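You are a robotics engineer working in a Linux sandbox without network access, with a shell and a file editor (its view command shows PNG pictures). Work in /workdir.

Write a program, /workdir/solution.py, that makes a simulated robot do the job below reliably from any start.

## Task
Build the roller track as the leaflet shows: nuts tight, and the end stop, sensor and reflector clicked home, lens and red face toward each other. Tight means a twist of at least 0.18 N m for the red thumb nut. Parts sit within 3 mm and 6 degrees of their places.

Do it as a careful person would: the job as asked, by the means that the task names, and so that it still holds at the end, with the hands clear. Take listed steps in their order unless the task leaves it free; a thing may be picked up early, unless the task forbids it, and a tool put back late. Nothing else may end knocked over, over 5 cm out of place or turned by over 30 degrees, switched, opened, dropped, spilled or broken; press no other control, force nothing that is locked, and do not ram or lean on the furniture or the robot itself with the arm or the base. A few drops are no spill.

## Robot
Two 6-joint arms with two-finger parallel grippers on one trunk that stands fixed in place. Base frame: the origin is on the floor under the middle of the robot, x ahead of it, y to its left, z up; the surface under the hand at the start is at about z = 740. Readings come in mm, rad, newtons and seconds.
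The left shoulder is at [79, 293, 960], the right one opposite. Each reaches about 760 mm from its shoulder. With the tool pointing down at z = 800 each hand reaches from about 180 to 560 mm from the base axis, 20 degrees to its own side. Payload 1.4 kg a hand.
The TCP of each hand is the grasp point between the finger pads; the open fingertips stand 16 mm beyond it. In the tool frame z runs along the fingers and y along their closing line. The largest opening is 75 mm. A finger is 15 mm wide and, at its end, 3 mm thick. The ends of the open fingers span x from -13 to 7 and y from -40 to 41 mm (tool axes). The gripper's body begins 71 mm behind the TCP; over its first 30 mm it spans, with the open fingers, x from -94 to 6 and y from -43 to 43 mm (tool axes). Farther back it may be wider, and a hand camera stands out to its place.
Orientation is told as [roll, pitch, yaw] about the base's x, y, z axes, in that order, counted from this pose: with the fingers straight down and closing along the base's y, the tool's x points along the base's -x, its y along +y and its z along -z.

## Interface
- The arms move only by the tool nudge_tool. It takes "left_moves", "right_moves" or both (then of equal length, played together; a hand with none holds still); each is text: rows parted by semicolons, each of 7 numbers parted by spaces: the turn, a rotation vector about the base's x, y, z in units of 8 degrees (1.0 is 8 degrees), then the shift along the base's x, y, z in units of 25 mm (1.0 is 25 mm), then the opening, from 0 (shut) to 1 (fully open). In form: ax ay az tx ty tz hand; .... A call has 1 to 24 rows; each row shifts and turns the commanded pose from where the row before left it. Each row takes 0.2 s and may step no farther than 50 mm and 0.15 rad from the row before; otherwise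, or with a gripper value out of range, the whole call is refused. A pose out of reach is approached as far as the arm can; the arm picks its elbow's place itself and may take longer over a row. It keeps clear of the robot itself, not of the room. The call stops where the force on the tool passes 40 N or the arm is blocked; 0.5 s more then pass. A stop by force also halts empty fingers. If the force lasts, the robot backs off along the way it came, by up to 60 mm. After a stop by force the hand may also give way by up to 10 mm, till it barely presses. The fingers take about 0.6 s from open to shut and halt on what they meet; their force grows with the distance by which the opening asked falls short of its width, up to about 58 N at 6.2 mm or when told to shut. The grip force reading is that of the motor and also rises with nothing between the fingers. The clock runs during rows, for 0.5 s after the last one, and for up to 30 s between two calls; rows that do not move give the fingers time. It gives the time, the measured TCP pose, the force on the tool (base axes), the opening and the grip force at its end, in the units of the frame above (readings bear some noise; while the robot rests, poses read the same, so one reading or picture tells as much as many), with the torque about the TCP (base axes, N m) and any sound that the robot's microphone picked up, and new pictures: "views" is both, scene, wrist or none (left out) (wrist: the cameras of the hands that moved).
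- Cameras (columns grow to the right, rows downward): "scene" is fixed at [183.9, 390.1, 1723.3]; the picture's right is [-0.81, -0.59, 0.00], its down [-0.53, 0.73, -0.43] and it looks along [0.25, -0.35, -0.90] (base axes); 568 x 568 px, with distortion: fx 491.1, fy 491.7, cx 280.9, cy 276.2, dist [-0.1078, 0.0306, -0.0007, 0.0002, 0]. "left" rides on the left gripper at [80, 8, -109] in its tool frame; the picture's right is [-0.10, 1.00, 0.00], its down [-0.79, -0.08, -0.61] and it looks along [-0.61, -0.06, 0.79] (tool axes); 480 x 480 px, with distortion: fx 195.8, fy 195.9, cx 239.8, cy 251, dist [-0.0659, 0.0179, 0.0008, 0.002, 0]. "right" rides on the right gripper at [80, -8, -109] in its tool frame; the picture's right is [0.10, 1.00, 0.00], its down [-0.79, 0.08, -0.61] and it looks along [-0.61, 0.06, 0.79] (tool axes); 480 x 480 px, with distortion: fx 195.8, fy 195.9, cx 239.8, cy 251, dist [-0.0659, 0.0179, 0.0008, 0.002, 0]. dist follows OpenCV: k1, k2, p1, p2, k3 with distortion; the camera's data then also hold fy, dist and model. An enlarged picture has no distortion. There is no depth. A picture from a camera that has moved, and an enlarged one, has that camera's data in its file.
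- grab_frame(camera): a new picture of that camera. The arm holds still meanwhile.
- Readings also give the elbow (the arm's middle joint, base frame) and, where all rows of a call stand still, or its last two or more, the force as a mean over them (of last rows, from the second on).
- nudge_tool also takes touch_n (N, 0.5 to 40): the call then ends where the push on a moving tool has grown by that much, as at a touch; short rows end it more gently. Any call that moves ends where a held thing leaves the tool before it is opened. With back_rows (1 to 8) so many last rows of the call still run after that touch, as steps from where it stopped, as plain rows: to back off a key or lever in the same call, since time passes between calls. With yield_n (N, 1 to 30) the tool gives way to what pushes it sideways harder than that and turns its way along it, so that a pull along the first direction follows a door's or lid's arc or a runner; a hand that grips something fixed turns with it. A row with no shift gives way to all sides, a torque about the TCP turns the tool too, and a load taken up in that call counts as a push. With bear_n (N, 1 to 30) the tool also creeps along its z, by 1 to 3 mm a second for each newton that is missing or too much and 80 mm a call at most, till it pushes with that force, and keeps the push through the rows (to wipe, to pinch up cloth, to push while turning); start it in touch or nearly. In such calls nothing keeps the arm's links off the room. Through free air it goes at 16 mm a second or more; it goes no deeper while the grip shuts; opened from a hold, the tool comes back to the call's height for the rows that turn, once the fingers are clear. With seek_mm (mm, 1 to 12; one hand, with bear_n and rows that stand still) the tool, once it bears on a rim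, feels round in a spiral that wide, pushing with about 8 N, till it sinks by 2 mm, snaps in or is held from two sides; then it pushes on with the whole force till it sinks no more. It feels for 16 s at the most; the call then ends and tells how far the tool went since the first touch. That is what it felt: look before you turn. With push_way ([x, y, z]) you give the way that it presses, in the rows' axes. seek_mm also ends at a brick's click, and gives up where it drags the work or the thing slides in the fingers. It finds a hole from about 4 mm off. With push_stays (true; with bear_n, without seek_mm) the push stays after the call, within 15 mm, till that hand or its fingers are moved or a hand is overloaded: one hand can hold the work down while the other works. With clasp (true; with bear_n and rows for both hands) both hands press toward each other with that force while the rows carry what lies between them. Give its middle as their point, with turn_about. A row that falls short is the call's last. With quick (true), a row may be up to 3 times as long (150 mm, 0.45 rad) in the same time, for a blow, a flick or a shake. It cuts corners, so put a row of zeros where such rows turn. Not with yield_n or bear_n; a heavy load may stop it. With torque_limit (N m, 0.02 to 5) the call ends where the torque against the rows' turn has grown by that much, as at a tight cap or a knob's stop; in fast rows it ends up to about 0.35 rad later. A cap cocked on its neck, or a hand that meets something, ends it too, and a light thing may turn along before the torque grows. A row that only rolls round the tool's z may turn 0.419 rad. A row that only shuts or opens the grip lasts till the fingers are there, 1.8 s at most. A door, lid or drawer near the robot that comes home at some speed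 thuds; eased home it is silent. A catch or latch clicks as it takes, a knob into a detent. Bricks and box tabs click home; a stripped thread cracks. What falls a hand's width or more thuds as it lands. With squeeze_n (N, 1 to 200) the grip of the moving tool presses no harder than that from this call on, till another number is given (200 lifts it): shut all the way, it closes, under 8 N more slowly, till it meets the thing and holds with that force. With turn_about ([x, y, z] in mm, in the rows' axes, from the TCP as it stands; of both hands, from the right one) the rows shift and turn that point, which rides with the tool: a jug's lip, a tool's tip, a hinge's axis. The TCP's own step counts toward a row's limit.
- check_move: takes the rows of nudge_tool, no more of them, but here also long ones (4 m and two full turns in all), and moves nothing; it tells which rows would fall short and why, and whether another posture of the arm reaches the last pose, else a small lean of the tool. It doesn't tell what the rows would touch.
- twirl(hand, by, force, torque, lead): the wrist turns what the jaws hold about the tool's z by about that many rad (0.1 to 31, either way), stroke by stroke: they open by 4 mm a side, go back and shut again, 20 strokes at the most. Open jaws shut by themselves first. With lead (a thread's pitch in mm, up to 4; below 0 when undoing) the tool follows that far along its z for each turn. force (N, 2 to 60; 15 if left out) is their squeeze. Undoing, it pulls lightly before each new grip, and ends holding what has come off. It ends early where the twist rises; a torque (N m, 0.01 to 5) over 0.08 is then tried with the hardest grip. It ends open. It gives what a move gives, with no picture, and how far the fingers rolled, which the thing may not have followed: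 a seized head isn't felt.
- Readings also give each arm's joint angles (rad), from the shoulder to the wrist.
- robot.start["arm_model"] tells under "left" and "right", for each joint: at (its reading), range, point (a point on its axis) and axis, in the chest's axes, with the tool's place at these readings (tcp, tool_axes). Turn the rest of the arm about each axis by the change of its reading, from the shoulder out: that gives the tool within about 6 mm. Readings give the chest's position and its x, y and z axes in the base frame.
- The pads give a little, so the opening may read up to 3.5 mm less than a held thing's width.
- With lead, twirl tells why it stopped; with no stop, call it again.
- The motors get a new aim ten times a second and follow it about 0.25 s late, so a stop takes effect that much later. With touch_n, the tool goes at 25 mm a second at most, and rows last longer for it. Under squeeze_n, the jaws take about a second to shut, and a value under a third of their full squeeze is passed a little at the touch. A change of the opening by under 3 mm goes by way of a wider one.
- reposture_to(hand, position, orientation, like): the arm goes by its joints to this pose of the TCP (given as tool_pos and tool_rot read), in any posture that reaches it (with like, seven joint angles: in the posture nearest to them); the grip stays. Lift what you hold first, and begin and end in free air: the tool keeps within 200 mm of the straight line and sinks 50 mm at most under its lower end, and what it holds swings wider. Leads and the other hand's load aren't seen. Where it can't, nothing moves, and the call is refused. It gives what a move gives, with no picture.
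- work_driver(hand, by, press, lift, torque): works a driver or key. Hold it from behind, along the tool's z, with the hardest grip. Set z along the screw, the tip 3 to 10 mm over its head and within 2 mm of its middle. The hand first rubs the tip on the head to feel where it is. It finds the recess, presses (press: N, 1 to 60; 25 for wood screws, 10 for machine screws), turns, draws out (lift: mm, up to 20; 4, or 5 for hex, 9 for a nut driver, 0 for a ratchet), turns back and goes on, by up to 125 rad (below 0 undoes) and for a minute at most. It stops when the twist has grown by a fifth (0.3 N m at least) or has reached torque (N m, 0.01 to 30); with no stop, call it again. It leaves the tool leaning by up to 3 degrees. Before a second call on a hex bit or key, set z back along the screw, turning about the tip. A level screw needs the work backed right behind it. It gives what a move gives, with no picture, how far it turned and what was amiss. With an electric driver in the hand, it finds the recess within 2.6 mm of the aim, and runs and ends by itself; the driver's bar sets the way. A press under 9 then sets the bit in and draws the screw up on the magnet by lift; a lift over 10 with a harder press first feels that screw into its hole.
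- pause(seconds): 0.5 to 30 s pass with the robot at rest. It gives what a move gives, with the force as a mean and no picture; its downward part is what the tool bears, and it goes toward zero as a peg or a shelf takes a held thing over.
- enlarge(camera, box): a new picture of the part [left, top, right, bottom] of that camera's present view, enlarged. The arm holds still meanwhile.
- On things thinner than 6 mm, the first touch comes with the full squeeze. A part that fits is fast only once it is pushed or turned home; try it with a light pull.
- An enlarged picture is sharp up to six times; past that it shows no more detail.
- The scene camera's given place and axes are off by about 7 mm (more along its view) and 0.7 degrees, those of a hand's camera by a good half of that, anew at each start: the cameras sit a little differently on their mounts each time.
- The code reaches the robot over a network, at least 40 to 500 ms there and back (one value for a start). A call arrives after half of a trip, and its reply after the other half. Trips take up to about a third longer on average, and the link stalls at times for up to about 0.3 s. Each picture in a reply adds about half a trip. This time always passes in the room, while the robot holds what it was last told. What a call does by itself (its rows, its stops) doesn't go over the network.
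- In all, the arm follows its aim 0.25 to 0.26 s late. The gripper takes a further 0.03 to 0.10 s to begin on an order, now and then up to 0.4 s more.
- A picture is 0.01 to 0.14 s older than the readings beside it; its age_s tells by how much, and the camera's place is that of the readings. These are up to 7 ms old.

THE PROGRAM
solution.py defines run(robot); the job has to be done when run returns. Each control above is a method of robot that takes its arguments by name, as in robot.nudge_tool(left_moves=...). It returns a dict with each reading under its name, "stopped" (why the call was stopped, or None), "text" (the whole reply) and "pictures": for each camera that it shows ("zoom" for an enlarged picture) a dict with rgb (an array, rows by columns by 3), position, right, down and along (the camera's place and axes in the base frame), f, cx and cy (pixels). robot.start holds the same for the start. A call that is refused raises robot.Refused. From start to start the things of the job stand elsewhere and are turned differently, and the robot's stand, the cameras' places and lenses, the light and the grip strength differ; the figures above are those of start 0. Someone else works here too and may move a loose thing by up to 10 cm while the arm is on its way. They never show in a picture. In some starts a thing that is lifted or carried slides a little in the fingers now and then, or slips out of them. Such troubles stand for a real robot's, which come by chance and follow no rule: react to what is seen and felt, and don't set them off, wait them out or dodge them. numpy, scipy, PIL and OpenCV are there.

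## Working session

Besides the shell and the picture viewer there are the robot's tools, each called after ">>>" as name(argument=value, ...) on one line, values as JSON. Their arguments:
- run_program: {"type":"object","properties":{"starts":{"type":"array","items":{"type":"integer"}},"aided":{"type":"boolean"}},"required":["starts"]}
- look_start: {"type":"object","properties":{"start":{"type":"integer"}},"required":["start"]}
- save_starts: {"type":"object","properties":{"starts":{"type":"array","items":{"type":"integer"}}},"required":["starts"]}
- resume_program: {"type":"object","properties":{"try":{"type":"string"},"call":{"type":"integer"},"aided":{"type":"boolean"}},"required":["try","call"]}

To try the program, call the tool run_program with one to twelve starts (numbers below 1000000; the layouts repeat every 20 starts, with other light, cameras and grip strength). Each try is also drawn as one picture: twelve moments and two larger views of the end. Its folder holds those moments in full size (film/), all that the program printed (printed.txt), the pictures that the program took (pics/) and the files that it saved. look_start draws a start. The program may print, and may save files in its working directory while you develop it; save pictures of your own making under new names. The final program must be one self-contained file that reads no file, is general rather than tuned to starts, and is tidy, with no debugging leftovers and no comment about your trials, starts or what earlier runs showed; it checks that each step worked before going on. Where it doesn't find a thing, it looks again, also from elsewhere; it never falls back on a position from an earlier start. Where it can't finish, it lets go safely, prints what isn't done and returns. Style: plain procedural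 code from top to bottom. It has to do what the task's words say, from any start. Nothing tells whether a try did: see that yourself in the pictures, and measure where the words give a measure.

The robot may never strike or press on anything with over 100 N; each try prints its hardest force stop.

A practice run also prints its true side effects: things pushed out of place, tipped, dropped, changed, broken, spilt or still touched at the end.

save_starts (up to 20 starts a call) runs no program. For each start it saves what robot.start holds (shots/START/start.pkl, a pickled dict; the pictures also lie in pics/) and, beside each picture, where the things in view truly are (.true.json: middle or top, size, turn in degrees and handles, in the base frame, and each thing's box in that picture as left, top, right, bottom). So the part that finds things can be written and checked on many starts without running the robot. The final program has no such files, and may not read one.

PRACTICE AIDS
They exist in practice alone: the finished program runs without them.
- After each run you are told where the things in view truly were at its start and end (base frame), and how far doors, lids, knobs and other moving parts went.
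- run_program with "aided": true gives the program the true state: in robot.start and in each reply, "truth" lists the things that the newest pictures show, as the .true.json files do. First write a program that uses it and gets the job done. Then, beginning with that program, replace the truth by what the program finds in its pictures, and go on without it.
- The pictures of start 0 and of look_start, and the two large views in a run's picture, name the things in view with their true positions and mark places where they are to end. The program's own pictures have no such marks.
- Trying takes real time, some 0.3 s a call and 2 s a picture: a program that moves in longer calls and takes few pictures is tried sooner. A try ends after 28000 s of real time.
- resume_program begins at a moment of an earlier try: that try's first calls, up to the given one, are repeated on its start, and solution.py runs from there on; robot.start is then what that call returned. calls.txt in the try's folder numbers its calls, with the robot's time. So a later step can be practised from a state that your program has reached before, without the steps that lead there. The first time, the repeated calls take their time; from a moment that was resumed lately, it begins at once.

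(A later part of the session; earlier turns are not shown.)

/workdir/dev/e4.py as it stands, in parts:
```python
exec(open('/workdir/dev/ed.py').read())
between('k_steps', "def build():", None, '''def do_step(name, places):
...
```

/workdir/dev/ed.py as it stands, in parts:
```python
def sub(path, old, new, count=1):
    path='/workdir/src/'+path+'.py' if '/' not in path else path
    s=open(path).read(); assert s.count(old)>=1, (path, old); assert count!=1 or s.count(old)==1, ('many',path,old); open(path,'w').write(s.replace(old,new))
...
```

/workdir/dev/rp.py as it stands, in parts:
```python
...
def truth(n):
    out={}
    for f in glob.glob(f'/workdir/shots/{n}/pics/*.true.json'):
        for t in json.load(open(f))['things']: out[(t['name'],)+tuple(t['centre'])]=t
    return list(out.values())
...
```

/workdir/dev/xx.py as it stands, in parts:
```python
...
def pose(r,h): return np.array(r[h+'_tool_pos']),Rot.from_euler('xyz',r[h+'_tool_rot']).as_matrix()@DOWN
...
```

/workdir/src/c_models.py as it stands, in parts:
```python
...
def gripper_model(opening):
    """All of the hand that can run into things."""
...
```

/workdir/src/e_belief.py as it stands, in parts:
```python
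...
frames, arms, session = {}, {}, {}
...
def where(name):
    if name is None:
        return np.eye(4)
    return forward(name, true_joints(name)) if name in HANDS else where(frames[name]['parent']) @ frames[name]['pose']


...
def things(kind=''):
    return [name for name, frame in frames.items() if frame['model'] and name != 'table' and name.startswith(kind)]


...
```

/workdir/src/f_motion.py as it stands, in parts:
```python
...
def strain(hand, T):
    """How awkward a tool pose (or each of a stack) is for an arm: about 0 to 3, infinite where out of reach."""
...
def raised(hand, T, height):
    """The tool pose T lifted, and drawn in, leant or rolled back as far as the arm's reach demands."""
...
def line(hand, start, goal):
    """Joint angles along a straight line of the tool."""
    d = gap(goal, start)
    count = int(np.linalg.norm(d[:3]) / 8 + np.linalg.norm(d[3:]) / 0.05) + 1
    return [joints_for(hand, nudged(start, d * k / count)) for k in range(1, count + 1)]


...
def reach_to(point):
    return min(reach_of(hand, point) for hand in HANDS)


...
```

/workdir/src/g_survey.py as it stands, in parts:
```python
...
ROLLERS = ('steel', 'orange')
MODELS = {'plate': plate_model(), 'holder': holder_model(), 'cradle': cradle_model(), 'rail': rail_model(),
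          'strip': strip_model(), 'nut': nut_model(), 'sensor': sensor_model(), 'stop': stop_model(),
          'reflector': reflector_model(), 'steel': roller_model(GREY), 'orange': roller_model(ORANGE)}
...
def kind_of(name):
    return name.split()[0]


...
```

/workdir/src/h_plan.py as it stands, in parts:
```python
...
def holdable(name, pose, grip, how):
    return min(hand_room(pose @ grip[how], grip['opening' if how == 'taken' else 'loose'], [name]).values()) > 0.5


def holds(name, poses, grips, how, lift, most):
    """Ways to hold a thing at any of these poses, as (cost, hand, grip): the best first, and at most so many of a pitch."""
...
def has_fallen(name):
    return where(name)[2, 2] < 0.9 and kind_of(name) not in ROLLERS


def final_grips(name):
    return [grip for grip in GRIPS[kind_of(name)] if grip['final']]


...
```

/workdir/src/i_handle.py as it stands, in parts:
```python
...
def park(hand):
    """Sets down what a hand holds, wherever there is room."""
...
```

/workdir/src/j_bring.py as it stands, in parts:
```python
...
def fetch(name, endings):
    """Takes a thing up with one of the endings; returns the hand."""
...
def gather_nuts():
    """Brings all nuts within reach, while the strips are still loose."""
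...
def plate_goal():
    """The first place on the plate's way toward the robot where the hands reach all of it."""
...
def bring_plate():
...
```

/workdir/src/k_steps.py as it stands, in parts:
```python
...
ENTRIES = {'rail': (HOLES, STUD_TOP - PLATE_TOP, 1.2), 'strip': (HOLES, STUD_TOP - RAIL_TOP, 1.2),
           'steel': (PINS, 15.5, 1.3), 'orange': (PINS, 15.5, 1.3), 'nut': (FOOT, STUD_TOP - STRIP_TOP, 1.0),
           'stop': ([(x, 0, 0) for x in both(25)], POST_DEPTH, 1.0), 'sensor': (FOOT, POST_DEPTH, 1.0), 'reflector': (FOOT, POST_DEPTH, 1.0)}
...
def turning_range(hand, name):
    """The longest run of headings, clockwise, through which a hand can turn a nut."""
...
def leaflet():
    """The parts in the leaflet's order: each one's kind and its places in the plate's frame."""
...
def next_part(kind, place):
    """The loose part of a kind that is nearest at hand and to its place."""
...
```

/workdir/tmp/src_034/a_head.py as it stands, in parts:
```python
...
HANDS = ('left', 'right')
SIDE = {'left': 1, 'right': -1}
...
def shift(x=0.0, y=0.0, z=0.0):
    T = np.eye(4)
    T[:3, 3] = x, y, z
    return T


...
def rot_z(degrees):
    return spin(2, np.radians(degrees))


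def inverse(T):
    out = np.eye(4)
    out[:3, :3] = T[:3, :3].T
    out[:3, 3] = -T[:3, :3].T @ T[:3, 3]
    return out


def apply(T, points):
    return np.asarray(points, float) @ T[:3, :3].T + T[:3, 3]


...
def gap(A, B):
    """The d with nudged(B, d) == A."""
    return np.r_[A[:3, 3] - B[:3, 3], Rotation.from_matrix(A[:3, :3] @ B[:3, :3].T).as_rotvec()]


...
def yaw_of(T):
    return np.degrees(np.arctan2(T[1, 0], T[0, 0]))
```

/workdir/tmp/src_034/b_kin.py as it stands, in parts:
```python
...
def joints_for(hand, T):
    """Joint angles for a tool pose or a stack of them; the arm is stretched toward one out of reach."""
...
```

```bash
cd /workdir && cat src/k_steps.py src/z_dev.py dev/s4.py dev/build.py dev/t44.py dev/t23.py
```

```text
# ---------------------------------------------------------------- the leaflet's steps

HOLES, PINS, FOOT = [(x, 0, 0) for x in both(STUD_X)], [(x, 0, 0) for x in both(STUD_Y)], [(0, 0, 0)]
RAIL_TOP = PLATE_TOP + RAIL_HEIGHT
STRIP_TOP = RAIL_TOP + STRIP_HEIGHT
POST_DEPTH = SOCKET_TOP - PLATE_TOP

# For each kind: the points of it that have to meet their places, the height at which they go in, and how well to aim.
ENTRIES = {'rail': (HOLES, STUD_TOP - PLATE_TOP, 1.2), 'strip': (HOLES, STUD_TOP - RAIL_TOP, 1.2),
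           'steel': (PINS, 15.5, 1.3), 'orange': (PINS, 15.5, 1.3), 'nut': (FOOT, STUD_TOP - STRIP_TOP, 1.0),
           'stop': ([(x, 0, 0) for x in both(25)], POST_DEPTH, 1.0), 'sensor': (FOOT, POST_DEPTH, 1.0), 'reflector': (FOOT, POST_DEPTH, 1.0)}

NUT_GRIP = make_grip((0, 0, 9.5), 0, 15, 10, 25.4)['held']
NUT_SQUEEZE, NUT_OPENING = 52, 42
FREE_RUN, LONGEST_RUN = 5.3 * 360, 10 * 360
TIGHT = 0.36    # N m as read: the asked twist and the most that the joints' friction adds


def height_of(name, place):
    """How high the highest of a thing's meeting points is above its place."""
    return misses(name, place, ENTRIES[kind_of(name)][0])[:, 2].max()


def rub(hand, tool, radius):
    """Rubs the held thing lightly on a rim, in a spiral round the tool pose, so that it sinks in where it fits."""
    spiral = [rot_z(180 * r)[:3, 0] * r for r in np.arange(1, radius, 1 / 6)]
    follow({hand: [joints_for(hand, shift(*step) @ tool) for step in spiral]}, 2.5, pushes={hand: np.zeros(6)})


def enter(hand, place):
    """Lowers the held thing until it has gone into its place."""
    name = arms[hand]['holds']
    points, entry, tolerance = ENTRIES[kind_of(name)]
    for _ in range(4):
        line_up(hand, place, points, entry + 4, tolerance)
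        for radius in (0, 4, 6):
            if radius:
                rub(hand, tool_for(hand, where('plate') @ place, entry - 4), radius)
                note('rubbed', name, misses(name, place, points), radius)
            slide(hand, tool_for(hand, where('plate') @ place, entry - 6), 3, force=-2 * UP)
            inspect(hand)
            note('pressed', name, misses(name, place, points), radius)
            if height_of(name, place) < entry - 3.5:
                break
        if height_of(name, place) < entry - 3.5 and np.abs(misses(name, place, points)[:, :2]).max() < 4:
            return
        slide(hand, shift(0, 0, entry + 6 - misses(name, place, points)[:, 2].min()) @ where(hand), 6)
    raise Trouble(f'the {name} does not go in')


def push_home(hand, place):
    """Lowers the held thing step by step; where it catches, it is rubbed loose rather than forced."""
    name, caught = arms[hand]['holds'], 0
    while caught < 5:
        before = height_of(name, place)
        slide(hand, tool_for(hand, where('plate') @ place, max(0, before - 15)), 5, force=-(3 + caught) * UP)
        inspect(hand)
        height = height_of(name, place)
        note('home', name, caught, misses(name, place, ENTRIES[kind_of(name)][0]))
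        if height < 3 + caught:
            return
        if height > before - 5:
            caught += 1
            rub(hand, tool_for(hand, where('plate') @ place, height - 4), 3 + caught)
    raise Trouble(f'the {name} does not go home')


def click_home(hand, place):
    """Presses the held thing in until it clicks, or until it is down and holds against a light pull."""
    name = arms[hand]['holds']
    for force in (6, 10, 15, 20, 26):
        slide(hand, tool_for(hand, where('plate') @ place), 4, force=-force * UP, point=where(name)[:3, 3])
        inspect(hand)
        note('home', name, force, misses(name, place, ENTRIES[kind_of(name)][0]), arms[hand]['force'], session['clicked'])
        if not session['clicked'] and force >= 15 and height_of(name, place) < 2:
            slide(hand, where(hand), 4, force=3 * UP, point=where(name)[:3, 3])
            inspect(hand)
            session['clicked'] = height_of(name, place) < 2
        if session['clicked']:
            return
    raise Trouble(f'the {name} does not click')


def turning_range(hand, name):
    """The longest run of headings, clockwise, through which a hand can turn a nut."""
    inward = toward_shoulder(hand, where(name))
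    headings = np.degrees(np.arctan2(-inward[1], -inward[0])) + np.arange(125, -126, -2.5)
    easy = strain(hand, shift(*where(name)[:3, 3]) @ np.array([rot_z(heading) for heading in headings]) @ NUT_GRIP) < 2.9
    runs = np.split(headings, np.nonzero(np.diff(easy))[0] + 1)[int(not easy[0])::2]
    return max(runs, key=len, default=headings[:0])


def tighten(name, place):
    """Turns a nut down stroke by stroke until the twist stays high; the grip slips before the thread could strip."""
    def seat(heading):
        return shift(*(where('plate') @ place)[:3, 3] + max(0, height_of(name, place)) * UP) @ rot_z(heading) @ NUT_GRIP

    def turn(start, end, pushes=None):
        headings = np.linspace(start, end, int(abs(end - start) / 8) + 2)[1:]
        follow({hand: [joints_for(hand, seat(heading)) for heading in headings]}, pushes=pushes, rate=0.36)

    hand = max(HANDS, key=lambda hand: (len(turning_range(hand, name)), -reach_of(hand, where(name)[:3, 3])))
    headings = turning_range(hand, name)
    if len(headings) < 20:
        raise Trouble(f'the {name} is out of reach')
    first, last, firm = headings[0], headings[-1], 0
    note('tighten', name, hand, first, last)
    travel(hand, raised(hand, seat(first), 22), NUT_OPENING)
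    while firm < 2:
        doubt(name, (0, 0, 0.5, 0, 0, 0))
        if look(hand, *landmarks(), name) is False or session['turned'][name] > LONGEST_RUN:
            raise Trouble(f'the {name} does not run down the stud')
        if np.linalg.norm(gap(seat(first), where(hand))[:3]) > 8:
            slide(hand, seat(first), 8)
        settle(hand, seat(first), [(0, 0, 10)], 2.2, upright=1, tries=2)
        set_fingers({hand: 0}, squeeze_n=NUT_SQUEEZE)
        if abs(arms[hand]['width'] - 24.5) > 2.5:
            raise Trouble(f'the fingers missed the {name}')
        heading = first
        while heading > last + 5 and firm < 2 and np.linalg.norm(gap(seat(heading), where(hand))[:2]) < 5:
            step = min(heading - last, 12 if firm else max(28, FREE_RUN - session['turned'][name]))
            turn(heading, heading - step, {hand: push_for(hand, -UP * (session['turned'][name] < 360))})
            heading -= step
            session['turned'][name] += step
            firm = firm + 1 if arms[hand]['twist'] > TIGHT else 0
            note('turned', name, session['turned'][name], arms[hand]['twist'], height_of(name, place), arms[hand]['width'], gap(where(hand), seat(heading)))
        if firm:
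            relax([hand])
        set_fingers({hand: NUT_OPENING})
        if firm < 2:
            turn(heading, first)
    slide(hand, raised(hand, where(hand), 40), 10)
    doubt(name, (0, 0, 1, 0, 0, 0))
    look(hand, *landmarks(), name)
    note('TIGHT', name, misses(name, place, FOOT))
    if height_of(name, place) > 2.5:
        raise Trouble(f'the {name} sticks before it is down')


def confirm(hand, name, place):
    """Looks with both hands, if need be from higher up, whether a thing has stayed in its place."""
    for height in (0, 30):
        if height:
            slide(hand, raised(hand, where(hand), height))
        put(name, 'plate', place, (1, 1.5, 0.7, 0.005, 0.005, 0.005))
        seen = look_across(hand, name) or look(hand, *landmarks(), name)
        note('FITTED', name, seen, misses(name, place, ENTRIES[kind_of(name)][0]))
        if seen and np.abs(misses(name, place, ENTRIES[kind_of(name)][0])).max() < 3.5:
            return
    if seen is False:
        find_again(name)
    if seen is not None:
        raise Trouble(f'the {name} has not stayed in its place')


def fit_part(name, places):
    """Fetches a part and fits it in one of its places, which are all as good as each other; returns that place."""
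    kind = kind_of(name)
    points, entry, _ = ENTRIES[kind]
    endings = holds(name, [where('plate') @ place for place in places], final_grips(name), 'held', entry + 10, 30)
    if not endings:
        raise Trouble(f'the place of the {name} is out of reach')
    hand = fetch(name, endings)
    place = min(places, key=lambda place: strain(hand, tool_for(hand, where('plate') @ place)))
    travel(hand, raised(hand, tool_for(hand, where('plate') @ place, entry), 22))
    doubt('plate', (0.2, 0.2, 0, 0, 0, 0.001))
    look_at_held(hand, *landmarks())
    post_lookout(hand, shift(0, 0, entry) @ where('plate') @ place, points)
    checkpoint(name + ' held')
    session['clicked'] = False
    enter(hand, place)
    if kind != 'nut':
        (click_home if kind in ('stop', 'sensor', 'reflector') else push_home)(hand, place)
    let_go(hand, 'plate')
    confirm(hand, name, shift(0, 0, 6 * (kind == 'nut')) @ place)
    return place


def leaflet():
    """The parts in the leaflet's order: each one's kind and its places in the plate's frame."""
    def places(x, y, z, turns):
        return [shift(x, y, z) @ rot_z(turn) for turn in turns]

    steps = [('rail', places(0, y, PLATE_TOP, (0, 180))) for y in (STUD_Y, -STUD_Y)]
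    steps += [('steel', places(NOTCHES[k], 0, 39.5, both(90))) for k in (5, 3, 2, 1, 0)]
    steps += [('orange', places(NOTCHES[k], 0, 39.5, both(90))) for k in (6, 4)]
    steps += [('strip', places(0, y, RAIL_TOP, (0, 180))) for y in (STUD_Y, -STUD_Y)]
    steps += [('nut', places(x, y, STRIP_TOP, range(0, 360, 15))) for x, y in STUDS]
    return steps + [('stop', places(SLOT_X, 0, PLATE_TOP, both(90))), ('sensor', places(SOCKET_X, -SOCKET_Y, PLATE_TOP, [90])),
                    ('reflector', places(SOCKET_X, SOCKET_Y, PLATE_TOP, [-90]))]


def next_part(kind, place):
    """The loose part of a kind that is nearest at hand and to its place."""
    def effort(name):
        point = where(name)[:3, 3]
        return reach_to(point) + 0.5 * np.linalg.norm(point - (where('plate') @ place)[:3, 3])

    return min((name for name in things(kind) if name not in session['fitted']), key=effort)


def recover(keep=None):
    """After a trouble: brings the hands into free air, finds what is lost, and sets down what they hold, but for the thing keep."""
    for hand in HANDS:
        name = arms[hand]['holds']
        if has_slipped_out(hand):
            carry(hand, None)
            session['lost'][name] = where(name)
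            put(name, *arms[hand]['origin'], LYING if arms[hand]['origin'][0] == 'table' else TUMBLED)
    for hand in HANDS:
        if where(hand)[2, 3] < TABLE + TRAVEL_HEIGHT:
            relax([hand])
            if not arms[hand]['holds'] and arms[hand]['opening'] < arms[hand]['width'] - 3:
                set_fingers({hand: arms[hand]['width'] + 12})
            slide(hand, raised(hand, where(hand), 30), 8)
    for name in list(session['lost']):
        find_again(name)
    for hand in HANDS:
        if arms[hand]['holds']:
            doubt(arms[hand]['holds'], 2 * SLIDING)
        if arms[hand]['holds'] not in (None, keep):
            park(hand)


def persist(step, *arguments):
    """Does a step, and does it again after a trouble; after several, with a fresh grip on its part."""
    for attempt in range(8):
        try:
            if attempt:
                recover(arguments[0] if arguments and attempt % 3 else None)
            return step(*arguments)
        except Trouble as trouble:
            note('TROUBLE', trouble)
            if attempt == 7:
                raise


def do_step(kind, places):
    if kind == 'strip' and not any(kind_of(name) == 'strip' for name in session['fitted']):
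        persist(gather_nuts)
    name = next_part(kind, places[0])
    place = persist(fit_part, name, places)
    if kind == 'nut':
        session['turned'][name] = 0
        checkpoint(name + ' on')
        persist(tighten, name, place)
    session['fitted'][name] = place
    put(name, 'plate', place, SEATED)
    checkpoint(name + ' fitted')


def clear_hands():
    """Sets down whatever the hands still hold, and takes them out of the way."""
    session['lost'].clear()
    recover()
    for hand in HANDS:
        stand_aside(hand)


import pickle, time, traceback, os
np.set_printoptions(precision=2, suppress=True, linewidth=200)
DEV = {'calls': 0, 'log': [], 'time': 0, 'pics': 0, 'last': None, 'out': None, 'rec': [], 'moved': 0, 'fits': [], 'usual': set()}
def say(*a):
    line = f"{DEV['calls']:4d} {DEV['time']:6.1f} " + ' '.join(str(x) for x in a)
    if DEV['out']: DEV['out'].write(line + '\n'); DEV['out'].flush()
def dev_overlay(view, name, fit):
    if DEV['last'] is None or DEV['last'][0] is not view:
        dev_flush()
        DEV['last'] = [view, cv2.resize(view['rgb'].astype(np.uint8)[..., ::-1], (720, 720), interpolation=cv2.INTER_CUBIC), DEV['pics']]
        DEV['pics'] += 1
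    im, k = DEV['last'][1], 720 / view['size'][0]
    if name in frames and frames[name]['model']:
        pts = edge_samples(view, frames[name]['model'], fit['pose'], surroundings(view, name), 6)[0]
        for x, y in np.round((project(view, apply(fit['pose'], pts)) + .5) * k - .5).astype(int):
            if 0 <= x < 720 and 0 <= y < 720: im[y:y + 2, x:x + 2] = (0, 255, 0) if fit['share'] >= 0.6 and fit['support'] >= 0.3 else (255, 0, 255)
    return DEV['last'][2]
def dev_flush():
    if DEV['last'] is not None:
        os.makedirs('ov', exist_ok=True); cv2.imwrite(f"ov/{DEV['last'][2]:04d}.jpg", DEV['last'][1], [cv2.IMWRITE_JPEG_QUALITY, 85])
def note(kind, *a):
    if not DEV['out'] or kind == 'map': return
    if kind == 'fit':
        view, name, fit = a
        if 'fitted' in session:
            say('  fit', name, 'ov%d' % dev_overlay(view, name, fit), 'share %.2f sup %.2f n %d surprise %.1f slack %d' % (fit['share'], fit['support'], fit['count'], fit['surprise'], fit['slack']))
    elif kind == 'arrive':
        hand, before, goal, pushes = a; arm = arms[hand]
        DEV['log'].append((DEV['calls'], hand, before, goal, true_joints(hand), arm['aim'].copy(), arm['read'].copy(), arm['way'].copy(), bool(pushes)))
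        say('  arrive', hand[0], 'push' if pushes else 'free', 'move', np.round(gap(forward(hand, goal), forward(hand, before))[:3]), 'off', gap(where(hand), forward(hand, goal))[:3], 'dq', np.round(1000 * (true_joints(hand) - goal)).astype(int), 'F', arm['force'])
    elif kind == 'held': say(kind, a[0], a[1][:3, 3], np.round(Rotation.from_matrix(a[1][:3, :3]).as_euler('xyz', degrees=True), 1))
    elif kind == 'candidate': say(kind, a[0], '%.2f' % a[1], a[2][:2, 3], np.array(a[3]))
    else: say(kind, *[np.round(x, 2).tolist() if isinstance(x, np.ndarray) else x for x in a])
def checkpoint(label):
    if DEV['out']:
        say('CHECKPOINT', label, 'resume at', DEV['moved']); os.makedirs('ck', exist_ok=True)
        slim = {k: {**f, 'model': (f['model'] if k == 'table' else bool(f['model']))} for k, f in frames.items()}
        pickle.dump((slim, arms, {k: v for k, v in session.items() if k != 'robot'}, DEV['moved']), open(f"ck/{DEV['moved']}.pkl", 'wb'))
def dev_load(robot):
    import glob
    q = np.r_[read_joints(robot.start, 'left'), read_joints(robot.start, 'right')]
    def far(path):
        a = pickle.load(open(path, 'rb'))[1]
        return np.abs(np.r_[a['left']['read'], a['right']['read']] - q).max()
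    path = min(sorted(glob.glob('/workdir/runs/*/ck/*.pkl'), reverse=True), key=lambda p: round(far(p), 5))
    f, a, s, calls = pickle.load(open(path, 'rb'))
    frames.clear(); frames.update({k: {**v, 'model': v['model'] if k == 'table' else MODELS[kind_of(k)] if v['model'] else None} for k, v in f.items()})
    arms.update(a); session.update({'turned': {}, 'lenses': {}, 'lost': {}, **s}); DEV['calls'] = DEV['moved'] = calls; DEV['path'] = path
    say('LOADED', path, far(path))
class Counted:
    def __init__(s, robot): s.robot, s.start, s.Refused = robot, robot.start, robot.Refused
    def __getattr__(s, k):
        def f(**kw):
            if DEV['time'] > 2900: raise RuntimeError('TOO LONG')
            r = getattr(s.robot, k)(**kw); DEV['calls'] += 1; DEV['time'] = r.get('time_s', DEV['time'])
            if 'time_s' in r and 'left_tool_pos' in r: DEV['moved'] = DEV['calls']
            DEV['rec'].append((DEV['calls'], k, kw, {a: b for a, b in r.items() if a != 'pictures'}))
            extra = [l for l in r['text'].split('\n') if l.strip() and not l.startswith(('left_', 'right_', 'chest', 'time_s')) and 'joints allow a turn' not in l]
            if k not in ('grab_frame', 'enlarge') and (k != 'nudge_tool' or set(kw) - {'left_moves', 'right_moves', 'quick', 'squeeze_n'} or not set(extra) <= DEV['usual']):
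                say('CALL', k, {a: b if 'moves' not in a else b.count(';') + 1 for a, b in kw.items()}, '->', r['stopped'], '|', ' / '.join(extra)[:600], [x for x in r if not x.startswith(('left_', 'right_', 'chest')) and 'joints allow' not in x and x not in ('time_s', 'text', 'stopped', 'pictures')])
            return r
        return f
_fit_model = fit_model
def fit_model(view, model, guess, spread, others):
    fit = _fit_model(view, model, guess, spread, others)
    if DEV['out'] and DEV['calls'] > 21:
        key = lambda m: next((k for k, v in MODELS.items() if v is m), m)
        DEV['fits'].append((DEV['calls'], view['hand'], session['casts'][view['hand']], key(model), guess, spread.astype(np.float32), [(key(m), T.astype(np.float32)) for m, T in others], {k: v for k, v in fit.items() if k != 'information'}))
    return fit
def dev_run(robot, main, resume=None):
    DEV['out'] = open('log.txt', 'w'); t = time.time()
    robot = Counted(robot)
    try:
        if resume:
            dev_load(robot); session['robot'] = robot
        main(robot)
    except Exception:
        say(traceback.format_exc()); print(traceback.format_exc()[-150:])
    dev_flush(); pickle.dump(DEV['log'], open('arrive.pkl', 'wb')); pickle.dump(DEV['rec'], open('rec.pkl', 'wb')); pickle.dump(DEV['fits'], open('fits.pkl', 'wb')); print('real %.0f s' % (time.time() - t))
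def build(skip=()):
    failed=[]
    for k,(kind, places) in enumerate(leaflet()):
        if kind in skip or any(np.allclose(p[:3,3],places[0][:3,3],atol=1) for p in session['fitted'].values()): continue
        t=DEV['time']
        try:
            do_step(kind, places); say('STEP', kind, 'took %.0f' % (DEV['time']-t))
        except Trouble as e:
            say('GIVEUP', kind, e); failed.append(kind); break
    persist(clear_hands)
    say('END failed', failed); print('failed', failed, 'sim %.0f cpu %.0f' % (DEV['time'], time.process_time()))
def main(robot):
    begin(robot); persist(find_everything)
    checkpoint('surveyed')
    persist(bring_plate)
    checkpoint('plate')
    build()
def run(robot): dev_run(robot, main)
def build(skip=()):
    failed=[]
    for k,(kind, places) in enumerate(leaflet()):
        if kind in skip or any(np.allclose(p[:3,3],places[0][:3,3],atol=1) for p in session['fitted'].values()): continue
        t=DEV['time']
        try:
            do_step(kind, places); say('STEP', kind, 'took %.0f' % (DEV['time']-t))
        except Trouble as e:
            say('GIVEUP', kind, e); failed.append(kind); break
    persist(clear_hands)
    say('END failed', failed); print('failed', failed, 'sim %.0f cpu %.0f' % (DEV['time'], time.process_time()))
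# offline dry run of the whole plan on the surveyed layouts
exec(open('/workdir/dev/rp.py').read())
def load(n):
    f,a,s=pickle.load(open(f'/workdir/tmp/state{n}.pkl','rb')); frames.clear(); frames.update(f); arms.update(a); session.update(s)
    session.update(fitted={},faced=set(),clicked=False)
    for arm in arms.values(): arm['weight']=0
    for k in things(): frames[k]['model']=MODELS[kind_of(k)]
def setpose(name,T): frames[name].update(parent='table',pose=inverse(where('table'))@T)
MSG=[]
def desc(hand,grip,T,how='held'):
    G=T@grip[how]; return f"{hand[0]}{grip['pitch']}{'t' if grip['width']==25.8 else ''}/{strain(hand,G):.1f}"
def take_up(hand,name,grip): MSG.append(f"{name}:"+desc(hand,grip,where(name),'taken')+('' if np.allclose(grip['taken'],grip['held']) else 'LEAN%.0f'%np.degrees(np.linalg.norm(gap(grip['taken'],grip['held'])[3:])))); arms[hand].update(holds=name,grip=grip)
def set_down(hand,pose):
    name=arms[hand]['holds']; arms[hand]['holds']=None; MSG.append('park(%.0f,%.0f,%.0f)%s;'%(*pose[:2,3],pose[2,3]-where('table')[2,3],desc(hand,arms[hand]['grip'],pose))); setpose(name,pose)
def drag(hand,name,tool,way,length):
    MSG.append('%s:drag%d@%.0f/%.1f;'%(name,length,np.degrees(np.arccos(-tool[2,2])),strain(hand,tool))); setpose(name,shift(*length*way)@where(name))
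def draw_plate(goal): setpose('plate',goal)
if __name__=='__main__':
  for n in map(int,sys.argv[1:]):
    load(n); t=time.time(); MSG.clear()
    try: bring_plate()
    except Trouble as e: MSG.append('!!!'+str(e)); setpose('plate',plate_goal())
    print('L',n,'plate',where('plate')[:2,3].round(),*[m for m in MSG if '!' in m or 'drag' in m],len(MSG)); worst=0
    for kind,places in leaflet():
        MSG.clear(); name=next_part(kind,places[0])
        try:
            hand=fetch(name,places,ENTRIES[kind][1]+10); grip=arms[hand]['grip']; arms[hand]['holds']=None
            place=min(places,key=lambda p:strain(hand,where('plate')@p@grip['held'])); MSG.append('-> '+desc(hand,grip,where('plate')@place))
            if not holdable(name,where('plate')@place,grip,'held'): MSG.append('!!!COLLIDES')
        except Trouble as e: MSG.append('!!!'+str(e)); place=places[0]
        frames[name].update(parent='plate',pose=place); session['fitted'][name]=place
        if kind=='nut' and max(len(turning_range(h,name)) for h in HANDS)<80: MSG.append('!range%d'%(2.5*max(len(turning_range(h,name)) for h in HANDS)))
        m=' '.join(MSG)
        if len(MSG)>5 or '!' in m or re.search(r'/(2.[3-9]|3\.)',m) or len(sys.argv)==2: print('    ',m)
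    print('     %.0f s'%(time.time()-t),flush=True)
exec(open('/workdir/dev/rp.py').read())
NAMES={'rail':'notched rail','strip':'guide strip','nut':'red thumb nut','steel':'steel roller','orange':'orange roller','stop':'end stop'}
def follow(*a,**k): take_readings(session['robot'].nudge_tool())
for n in map(int,sys.argv[1:]):
    t=time.time(); begin(Replay(recdir(n))); find_everything(); A=[];B=[];N=[]
    for name in things():
        k=kind_of(name)
        if k in NAMES:
            c=np.array([x['centre'][:2] for x in truth(n) if x['name']==NAMES[k]]); p=where(name)[:2,3]
            j=np.linalg.norm(c-p,axis=1).argmin(); A.append(p);B.append(c[j]);N.append(name)
    A=np.array(A);B=np.array(B); a=A-A.mean(0);b=B-B.mean(0)
    ang=np.arctan2((a[:,0]*b[:,1]-a[:,1]*b[:,0]).sum(),(a*b).sum()); R=rot_z(np.degrees(ang))[:2,:2]
    res=np.linalg.norm(a@R.T-b,axis=1)
    c=frames['table']['model']['solids'][0]['corners'][1::2,:2]
    print(n,'res %.1f max %.1f'%(res.mean(),res.max()),N[res.argmax()],'tz %.1f'%where('table')[2,3],'holder %.0f'%yaw_of(where('holder')),'sensor z %.1f'%frames['sensor']['pose'][2,3],'table',np.round(c[np.argsort(c[:,0])[:2]]).ravel(),'%.0fs'%(time.time()-t),1000*arms['left']['backlash'],1000*arms['right']['backlash'])
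    pickle.dump((frames,arms,{k:v for k,v in session.items() if k!='robot'}),open(f'/workdir/tmp/state{n}.pkl','wb'))
```

```bash
cd /workdir && cat dev/rp.py | head -40; (python dev/t23.py 0 1 2 3 4 5 6 7 8 9 > tmp/t23a.txt 2>&1 &) ; python dev/t23.py 10 11 12 13 14 15 16 17 18 19 > tmp/t23b.txt 2>&1; sleep 5; cut -c1-130 tmp/t23a.txt tmp/t23b.txt
```

```text
# replay of the survey recordings
exec(open('/workdir/dev/vl.py').read())
import json,time
def recdir(n): return glob.glob(f'/workdir/runs/01[012]_start{n}')[0]
class Replay:
        s.start,s.rec=pickle.load(open(path+'/rec.pkl','rb')); s.i=0
    def __getattr__(s,k):
        def f(**kw):
            kk,_,r=s.rec[s.i]; s.i+=1; assert kk==k,(kk,k); return r
        return f
def truth(n):
    out={}
    for f in glob.glob(f'/workdir/shots/{n}/pics/*.true.json'):
        for t in json.load(open(f))['things']: out[(t['name'],)+tuple(t['centre'])]=t
    return list(out.values())
def replay_survey(n):
    r=Replay(recdir(n)); begin(r); views=[]
    for k in range(7):
        take_readings(r.nudge_tool())
        for hand in HANDS:
            views.append(snap(hand))
            if len(views)<=4: measure_fingers(views[-1])
    return views
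0 res 1.0 max 2.7 nut 1 tz 738.2 holder -90 sensor z 1.2 table [ 261. -684.  281.  516.] 9s [3.54 0.94 0.84 1.12 1.13 1.06] [2.59 
1 res 1.0 max 2.3 steel 5 tz 739.5 holder -106 sensor z 0.4 table [ 260. -535.  278.  664.] 10s [2.89 1.2  0.75 0.74 1.3  1.03] [2
2 res 1.1 max 2.9 nut 2 tz 735.2 holder -81 sensor z 0.6 table [ 276.  527.  299. -672.] 9s [3.29 1.1  0.63 0.78 1.19 1.17] [3.15 
3 res 1.0 max 2.1 nut 4 tz 737.2 holder -90 sensor z -0.2 table [ 332. -525.  332.  675.] 9s [3.06 1.27 0.63 0.98 1.23 1.58] [2.92
4 res 1.1 max 2.7 nut 3 tz 739.3 holder -92 sensor z 0.2 table [ 274. -632.  281.  569.] 10s [2.79 1.3  0.65 1.09 1.35 1.14] [3.54
5 res 1.0 max 4.4 strip 1 tz 738.5 holder -90 sensor z 0.0 table [ 256.  627.  288. -573.] 9s [3.66 0.88 0.7  0.65 1.29 1.37] [2.6
6 res 0.7 max 1.9 steel 1 tz 737.0 holder -93 sensor z -0.1 table [ 278. -682.  282.  516.] 8s [2.59 0.74 0.76 0.67 1.35 1.18] [3.
7 res 1.4 max 3.0 rail 1 tz 737.9 holder -104 sensor z 1.3 table [ 312. -738.  312.  465.] 8s [3.79 0.86 0.67 0.88 1.32 1.27] [3.4
8 res 1.4 max 2.7 strip 2 tz 738.6 holder -92 sensor z 0.3 table [ 268. -630.  290.  568.] 8s [3.29 0.87 0.87 0.93 1.15 1.13] [3.0
9 res 0.8 max 1.5 strip 2 tz 738.9 holder -66 sensor z 0.4 table [ 322. -578.  322.  622.] 9s [3.12 1.04 0.69 0.81 1.29 1.19] [3.4
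10 res 0.9 max 1.4 nut 4 tz 738.8 holder -72 sensor z -0.2 table [ 281. -581.  290.  615.] 9s [2.99 1.08 0.74 0.96 1.32 1.49] [3.1
11 res 2.1 max 4.1 rail 2 tz 737.4 holder -89 sensor z 0.5 table [ 335. -580.  335.  615.] 10s [2.92 1.14 0.78 0.97 1.28 1.32] [3.
12 res 1.0 max 1.6 steel 3 tz 738.2 holder -92 sensor z 0.5 table [ 269.  570.  279. -629.] 9s [3.01 0.97 0.76 0.78 1.34 1.36] [3.
13 res 0.7 max 1.2 steel 5 tz 739.2 holder -89 sensor z 0.4 table [ 271. -580.  281.  619.] 9s [2.58 0.81 0.76 0.67 1.24 1.56] [3.
14 res 0.9 max 1.7 steel 1 tz 740.8 holder -95 sensor z 0.8 table [ 278. -534.  298.  666.] 10s [2.82 0.62 0.81 0.67 1.22 1.22] [2
15 res 1.0 max 1.8 strip 2 tz 734.6 holder -89 sensor z 0.5 table [ 278.  523.  292. -675.] 9s [3.1  1.26 0.74 0.79 1.21 1.26] [2.
16 res 0.6 max 1.2 steel 1 tz 738.6 holder -88 sensor z 0.2 table [ 266.  675.  304. -525.] 8s [2.87 0.91 0.73 0.64 1.25 1.53] [2.
17 res 0.8 max 2.5 orange 1 tz 737.0 holder -71 sensor z -0.3 table [ 273. -683.  287.  514.] 8s [2.65 1.15 0.73 0.96 1.53 1.16] [
18 res 1.2 max 3.1 rail 2 tz 739.8 holder -97 sensor z 0.4 table [ 273. -582.  276.  613.] 8s [3.06 0.74 0.74 0.76 1.32 1.41] [2.8
19 res 0.9 max 1.9 strip 2 tz 739.3 holder -97 sensor z 5.4 table [ 268.  567.  279. -632.] 9s [3.04 1.   0.74 0.98 1.3  1.26] [3.
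```

```bash
cd /workdir && cat > dev/t44.py <<'EOF'
# offline dry run of the whole plan on the surveyed layouts
exec(open('/workdir/dev/rp.py').read())
def load(n):
    f,a,s=pickle.load(open(f'/workdir/tmp/state{n}.pkl','rb')); frames.clear(); frames.update(f); arms.update(a); session.update(s)
    session.update(fitted={},faced=set(),clicked=False,lost={})
    for arm in arms.values(): arm['weight']=0
    for k in things(): frames[k]['model']=MODELS[kind_of(k)]
def setpose(name,T): frames[name].update(parent='table',pose=inverse(where('table'))@T)
MSG=[]
def desc(hand,grip,T,how='held'):
    G=T@grip[how]; return f"{hand[0]}{grip['pitch']}{'t' if grip['width']==25.8 else ''}/{strain(hand,G):.1f}"
def make_out(name): pass
def teleport(hand,T):
    a=arms[hand]; a['read']=joints_for(hand,T)-a['offsets']; a['play']=np.zeros(6); a['wobble']=np.zeros(6)
def take_up(hand,name,grip):
    MSG.append(f"{name}:"+desc(hand,grip,where(name),'taken')+('' if np.allclose(grip['taken'],grip['held']) else 'LEAN%.0f'%np.degrees(np.linalg.norm(gap(grip['taken'],grip['held'])[3:]))))
    teleport(hand,raised(hand,where(name)@grip['taken'],25)); frames[name].update(parent=hand,pose=inverse(grip['held'])); arms[hand].update(holds=name,grip=grip)
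def set_down(hand,pose):
    name=arms[hand]['holds']; arms[hand]['holds']=None
    MSG.append('park(%.0f,%.0f,%.0f%s)%s;'%(*pose[:2,3],pose[2,3]-where('table')[2,3],'' if pose[2,2]>.99 else ' tilt%.0f'%np.degrees(np.arccos(pose[2,2])),desc(hand,arms[hand]['grip'],pose)))
    if 0.1<pose[2,2]<0.9: pose=shift(*pose[:2,3],where('table')[2,3])@rot_z(yaw_of(pose))
    setpose(name,pose)
def drag(hand,name,tool,way,length):
    stick=arms[hand]['holds']
    MSG.append('%s:%s%d@%.0f/%.1f;'%(name,'rake' if stick else 'drag',length,np.degrees(np.arccos(-tool[2,2])),strain(hand,tool))); setpose(name,shift(*(length-6*bool(stick))*way)@where(name))
    teleport(hand,raised(hand,shift(*length*way)@tool,40))
def draw_plate(goal): setpose('plate',goal)
def dry_fit(name,places):
    kind=kind_of(name)
    try:
        endings = holds(name, [where('plate') @ place for place in places], final_grips(name), 'held', ENTRIES[kind][1] + 10, 30)
        hand=fetch(name,endings); grip=arms[hand]['grip']; arms[hand]['holds']=None
        place=min(places,key=lambda p:strain(hand,where('plate')@p@grip['held'])); MSG.append('-> '+desc(hand,grip,where('plate')@place))
        if not holdable(name,where('plate')@place,grip,'held'): MSG.append('!!!COLLIDES')
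    except Trouble as e:
        MSG.append('!!!'+str(e)); place=places[0]
        for a in arms.values(): a['holds']=None
    frames[name].update(parent='plate',pose=place); session['fitted'][name]=place
    return place
if __name__=='__main__':
  for n in map(int,sys.argv[1:]):
    load(n); t=time.time(); MSG.clear()
    try: bring_plate()
    except Trouble as e: MSG.append('!!!'+str(e)); setpose('plate',plate_goal())
    print('L',n,'plate',where('plate')[:2,3].round(),*[m for m in MSG if '!' in m or 'drag' in m],len(MSG)); worst=0
    for kind,places in leaflet():
        MSG.clear()
        if kind=='strip' and not any(kind_of(x)=='strip' for x in session['fitted']):
            try: gather_nuts()
            except Trouble as e: MSG.append('!!!'+str(e))
            if MSG: print('    GATHER',' '.join(MSG), [round(reach_to(where(x)[:3,3])) for x in things('nut')]); MSG.clear()
        name=next_part(kind,places[0]); dry_fit(name,places)
        if kind=='nut' and max(len(turning_range(h,name)) for h in HANDS)<80: MSG.append('!range%d'%(2.5*max(len(turning_range(h,name)) for h in HANDS)))
        m=' '.join(MSG)
        if len(MSG)>5 or '!' in m or re.search(r'/(2.[3-9]|3\.)',m) or len(sys.argv)==2: print('    ',m)
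    print('     %.0f s'%(time.time()-t),flush=True)
EOF
cat dev/vl.py | head -20; (python dev/t44.py 10 > tmp/t44b.txt 2>&1 &); python dev/t44.py 7; sleep 10; cat tmp/t44b.txt
```

```text
import glob,pickle,sys,os
_src=''.join(open(f).read() for f in sorted(glob.glob('/workdir/src/[a-z]_*.py')))
exec(compile(_src,'src','exec'))
np.set_printoptions(precision=2,suppress=True,linewidth=200)
def told(p):
    T=np.eye(4); T[:3,:3]=Rotation.from_matrix(np.c_[p['right'],p['down'],p['along']]).as_matrix(); T[:3,3]=p['position']; return T
def readpose(r,h):
    T=np.eye(4); T[:3,:3]=Rotation.from_euler('xyz',r[h+'_tool_rot']).as_matrix()@TOOL_DOWN[:3,:3]; T[:3,3]=r[h+'_tool_pos']; return T
def readq(r,h): return joints_for(h,readpose(r,h),np.array(r[h+'_joint angles'])[[0,1,3,4,5,6]])[0]
def overlay(view,bodies,others=[],scale=2,img=None,allpts=False):
    im=cv2.resize(view['rgb'].astype(np.uint8)[...,::-1],None,fx=scale,fy=scale,interpolation=cv2.INTER_CUBIC) if img is None else img
    for i,(m,T) in enumerate(bodies):
        if allpts:
            px=project(view,apply(T,m['points'])); col=[(255,0,255)]*len(px)
        else:
            pts,tan,ac,b,a=edge_samples(view,m,T,[x for j,x in enumerate(bodies) if j!=i]+others)
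            if not len(pts): continue
            px,ac,J=edge_rows(view,T,pts,tan); f,w=find_edges(view,px,ac,b,a,2)
            col=[(0,255,0) if (ww>0.3 and abs(ff)<.6) else (0,255,255) if ww>0.3 and abs(ff)<1.2 else (255,0,255) if aa!=bb else (255,200,100) for ff,ww,aa,bb in zip(f,w,a,b)]
        for p,c in zip(px,col):
L 10 plate [441.  16.] 0
Traceback (most recent call last):
  File "/workdir/dev/t44.py", line 52, in <module>
    name=next_part(kind,places[0]); dry_fit(name,places)
                                    ~~~~~~~^^^^^^^^^^^^^
  File "/workdir/dev/t44.py", line 32, in dry_fit
    hand=fetch(name,endings); grip=arms[hand]['grip']; arms[hand]['holds']=None
  File "src", line 2194, in fetch
  File "src", line 2162, in move_on
TypeError: can't multiply sequence by non-int of type 'numpy.bool'Traceback (most recent call last):
  File "/workdir/dev/t44.py", line 43, in <module>
    try: bring_plate()
         ~~~~~~~~~~~^^
  File "src", line 2282, in bring_plate
  File "src", line 2162, in move_on
TypeError: can't multiply sequence by non-int of type 'numpy.bool'
```

```bash
cd /workdir && cat dev/ed.py && python - <<'EOF'
exec(open('dev/ed.py').read())
sub('h_plan',"    return where(name)[2, 2] < 0.9 and kind_of(name) not in ROLLERS","    return kind_of(name) not in ROLLERS and bool(where(name)[2, 2] < 0.9)")
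EOF
(python dev/t44.py 10 > tmp/t44b.txt 2>&1 &); python dev/t44.py 7; sleep 10; cat tmp/t44b.txt
```

```text
def sub(path, old, new, count=1):
    path='/workdir/src/'+path+'.py' if '/' not in path else path
    s=open(path).read(); assert s.count(old)>=1, (path, old); assert count!=1 or s.count(old)==1, ('many',path,old); open(path,'w').write(s.replace(old,new))
def between(path, a, b, new):
    path='/workdir/src/'+path+'.py' if '/' not in path else path
    s=open(path).read(); i=s.index(a); j=s.index(b,i+1) if b else len(s); open(path,'w').write(s[:i]+new+s[j:])
L 7 plate [ 414. -139.] 4
     rail 1:l40/0.2 -> l40/0.2
     rail 2:drag80@68/0.5; rail 2:l55t/0.6 park(530,380,0)l55t/0.6; rail 2:l20/0.0 -> l20/0.5
     steel 5:r20/0.2LEAN15 -> r20/0.0
     steel 4:l10/0.0LEAN20 -> l10/0.3
     steel 3:l10/0.0LEAN20 -> l10/0.1
     steel 2:l10/0.0LEAN10 -> l10/0.1
     steel 1:l10/0.0LEAN10 -> l10/0.0
     orange 2:r30/0.2LEAN15 -> r30/0.2
     orange 1:l20/0.0LEAN20 -> l20/0.4
    GATHER strip 1:r10/1.7LEAN13 park(570,-160,0)r10/0.7; strip 2:drag40@35/1.4; strip 2:drag20@26/1.0; strip 2:r20/0.3LEAN13 park(430,-560,0)r20/0.1; strip 1:r30/0.4 park(590,-160,0)r30/0.2; strip 1:r30/0.2 park(590,-160,0)r30/0.2; strip 1:r30/0.2 park(590,-160,0)r30/0.2; strip 1:r30/0.2 park(590,-160,0)r30/0.2; [307, 392, 691, 728]
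     strip 1:r20/0.3 -> r20/0.1
     strip 2:r0/0.0 -> r0/0.0
     nut 1:r15/0.1 -> r15/0.0
     nut 2:r0/0.0 -> r0/0.0
     !!!there is no way to fetch the nut 4
     !!!there is no way to fetch the nut 4
     stop:r20/0.0 -> r20/0.0
     sensor:r0/0.0 -> r0/0.0
     reflector:r0/0.1 -> r0/0.0
     77 s
L 10 plate [441.  16.] 0
     rail 1:l20t/0.0 park(570,360,0)l20t/0.0; rail 1:l30/0.2 -> l30/0.1
     rail 2:l35t/0.1 park(570,360,0)l35t/0.1; rail 2:l10/0.2 -> l10/0.0
     steel 2:l10/0.0LEAN10 -> l10/0.0
     steel 4:l10/0.0 -> l10/0.0
     steel 3:l10/0.0 -> l10/0.0
     steel 5:l0/0.0 -> l0/0.0
     steel 1:l0/0.0 -> l0/0.0
     orange 1:l20/0.0LEAN10 -> l20/0.2
     orange 2:l10/0.0LEAN10 -> l10/0.0
    GATHER strip 1:r0/0.7 park(490,-540,0)r0/0.0; strip 2:drag40@14/1.1; strip 2:r0/0.1LEAN7 park(430,-360,0)r0/0.0; strip 2:r30/0.2 nut 4:rake80@30/0.8; park(550,-480,0)r30/0.1; strip 1:r45/0.9 nut 4:rake80@45/1.0; park(530,-520,0)r45/0.1; [365, 471, 674, 646]
     strip 2:r30/0.1 -> r30/0.1
     strip 1:r10/0.0 -> r10/0.1
     nut 1:r0/0.0 park(379,-24,58)r0/0.0; nut 1:l0/0.0 -> l0/0.0
     nut 2:r30/0.0 -> r30/0.4
     nut 4:r47/0.0 park(570,-260,0)r47/0.0; nut 4:r15/0.0 -> r15/0.0
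     nut 3:r47/0.8 park(570,-280,0)r47/0.0; nut 3:r15/0.0 -> r15/0.0
     stop:r10/0.0 -> r10/0.0
     sensor:r0/0.0 -> r0/0.0
     reflector:r30/0.0 -> r30/0.1
     60 s
```

```bash
cd /workdir && cat > dev/top.py <<'EOF'
def top(extra=(),size=(1200,800)):
    im=np.full((size[1],size[0],3),255,np.uint8); k=0.8
    P=lambda p:np.round(np.c_[size[0]/2-k*p[:,1],size[1]-k*p[:,0]]).astype(np.int32)
    c=frames['table']['model']['solids'][0]['corners']; cv2.polylines(im,[cv2.convexHull(P(apply(where('table'),c)))],True,(0,160,0),1)
    for h in HANDS:
        for r in (530,704): cv2.circle(im,tuple(P(np.array([[60,300*SIDE[h]]]))[0].tolist()),int(r*k),(220,220,220),1)
    for name in things():
        for s in frames[name]['model']['solids']:
            pts=apply(where(name),s['corners'])
            if 'planes' in s: cv2.polylines(im,[cv2.convexHull(P(pts))],True,(60,60,60),1)
            else: cv2.line(im,*[tuple(x.tolist()) for x in P(pts)],(0,0,200) if 'nut' in name else (120,120,120),max(1,int(2*k*s['radius'])))
        if frames[name]['parent'] not in('cradle',): cv2.putText(im,name,tuple(P(where(name)[None,:3,3])[0].tolist()),0,0.45,(200,0,0),1)
    for model,T,col in extra:
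        for p in P(apply(T,model['points'][::3])): cv2.circle(im,tuple(p.tolist()),1,col,-1)
    return im
EOF
cat > dev/t82.py <<'EOF'
import sys
N=int(sys.argv[1]); __name__='x'
exec(open('/workdir/dev/t44.py').read()); exec(open('/workdir/dev/top.py').read())
load(N); a=top(); bring_plate()
for kind,places in leaflet():
    if kind=='strip': break
    dry_fit(next_part(kind,places[0]),places)
pickle.dump((frames,arms,{k:v for k,v in session.items() if k!='robot'}),open(f'/workdir/tmp/state{N+100}.pkl','wb'))
cv2.imwrite('tmp/top.png',top())
for n in things('nut')+things('strip'): print(n,where(n)[:3,3],reach_to(where(n)[:3,3]))
EOF
python dev/t82.py 7
```

```text
nut 1 [ 350.   -400.    737.98] 306.75723300355935
nut 2 [ 439.68 -398.04  737.94] 392.13341738719754
nut 3 [ 739.36 -428.55  737.92] 691.415194651184
nut 4 [ 764.75 -481.81  737.93] 727.8260572956915
strip 1 [ 629.26 -478.43  737.93] 596.5725094611623
strip 2 [ 674.71 -485.78  737.95] 642.1723572589436
```

View /workdir/tmp/top.png

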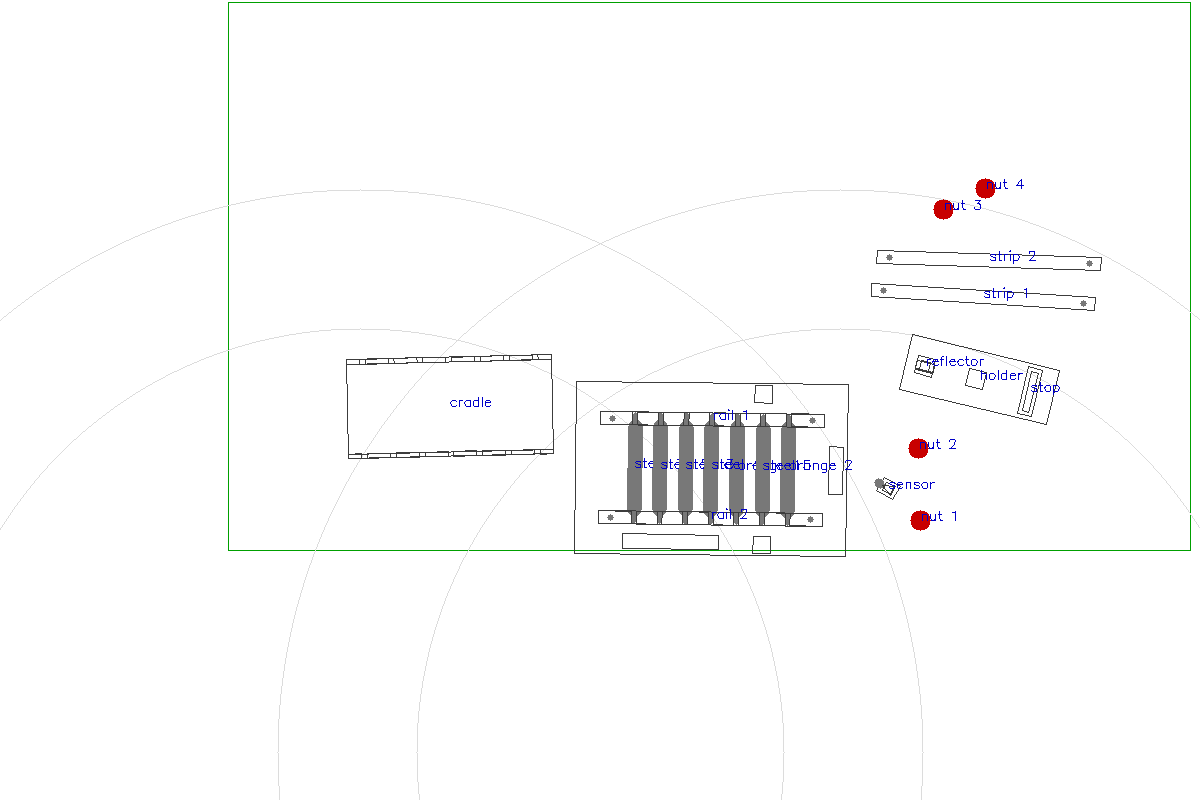

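```bash
cd /workdir && cat > dev/t83.py <<'EOF'
import sys
N=int(sys.argv[1]); __name__='x'
exec(open('/workdir/dev/t44.py').read()); exec(open('/workdir/dev/top.py').read())
f,a,s=pickle.load(open(f'/workdir/tmp/state{N+100}.pkl','rb')); frames.clear(); frames.update(f); arms.update(a); session.update(s)
for k in things(): frames[k]['model']=MODELS[kind_of(k)]
_rp=rake_plans
def rake_plans(name,stick):
    t=time.time(); p=_rp(name,stick); print('PLANS',name,stick,len(p),[(round(c,1),h[0],g['pitch'],round(g['held'][0,3]),round(yaw_of(T))) for c,h,g,T,w in p],'%.1fs'%(time.time()-t)); print(MSG); MSG.clear()
    if p: cv2.imwrite('tmp/top.png',top([(MODELS['strip'],p[0][3],(0,200,200)),(gripper_model(16),p[0][3]@p[0][2]['held'],(0,0,0))]))
    return p
gather_nuts(); print(MSG)
print([t['centre'] for t in truth(N) if 'nut' in t['name']])
EOF
python dev/t83.py 7
```

```text
PLANS nut 4 strip 1 0 [] 0.6s
[]
PLANS nut 4 strip 1 0 [] 0.6s
['strip 1:r10/1.7LEAN13', 'park(570,-160,0)r10/0.7;']
PLANS nut 4 strip 1 0 [] 0.6s
['strip 2:drag40@35/1.4;']
PLANS nut 4 strip 1 0 [] 0.6s
['strip 2:drag20@26/1.0;']
PLANS nut 4 strip 2 0 [] 0.6s
['strip 2:r20/0.3LEAN13', 'park(430,-560,0)r20/0.1;']
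PLANS nut 4 strip 2 0 [] 0.6s
['strip 1:r30/0.4', 'park(590,-160,0)r30/0.2;']
PLANS nut 4 strip 2 0 [] 0.6s
['strip 1:r30/0.2', 'park(590,-160,0)r30/0.2;']
PLANS nut 4 strip 2 0 [] 0.5s
['strip 1:r30/0.2', 'park(590,-160,0)r30/0.2;']
['strip 1:r30/0.2', 'park(590,-160,0)r30/0.2;']
[[783.0, -470.0, 747.0], [459.0, -390.0, 747.0], [378.0, -319.0, 747.0], [757.0, -418.0, 747.0]]
```

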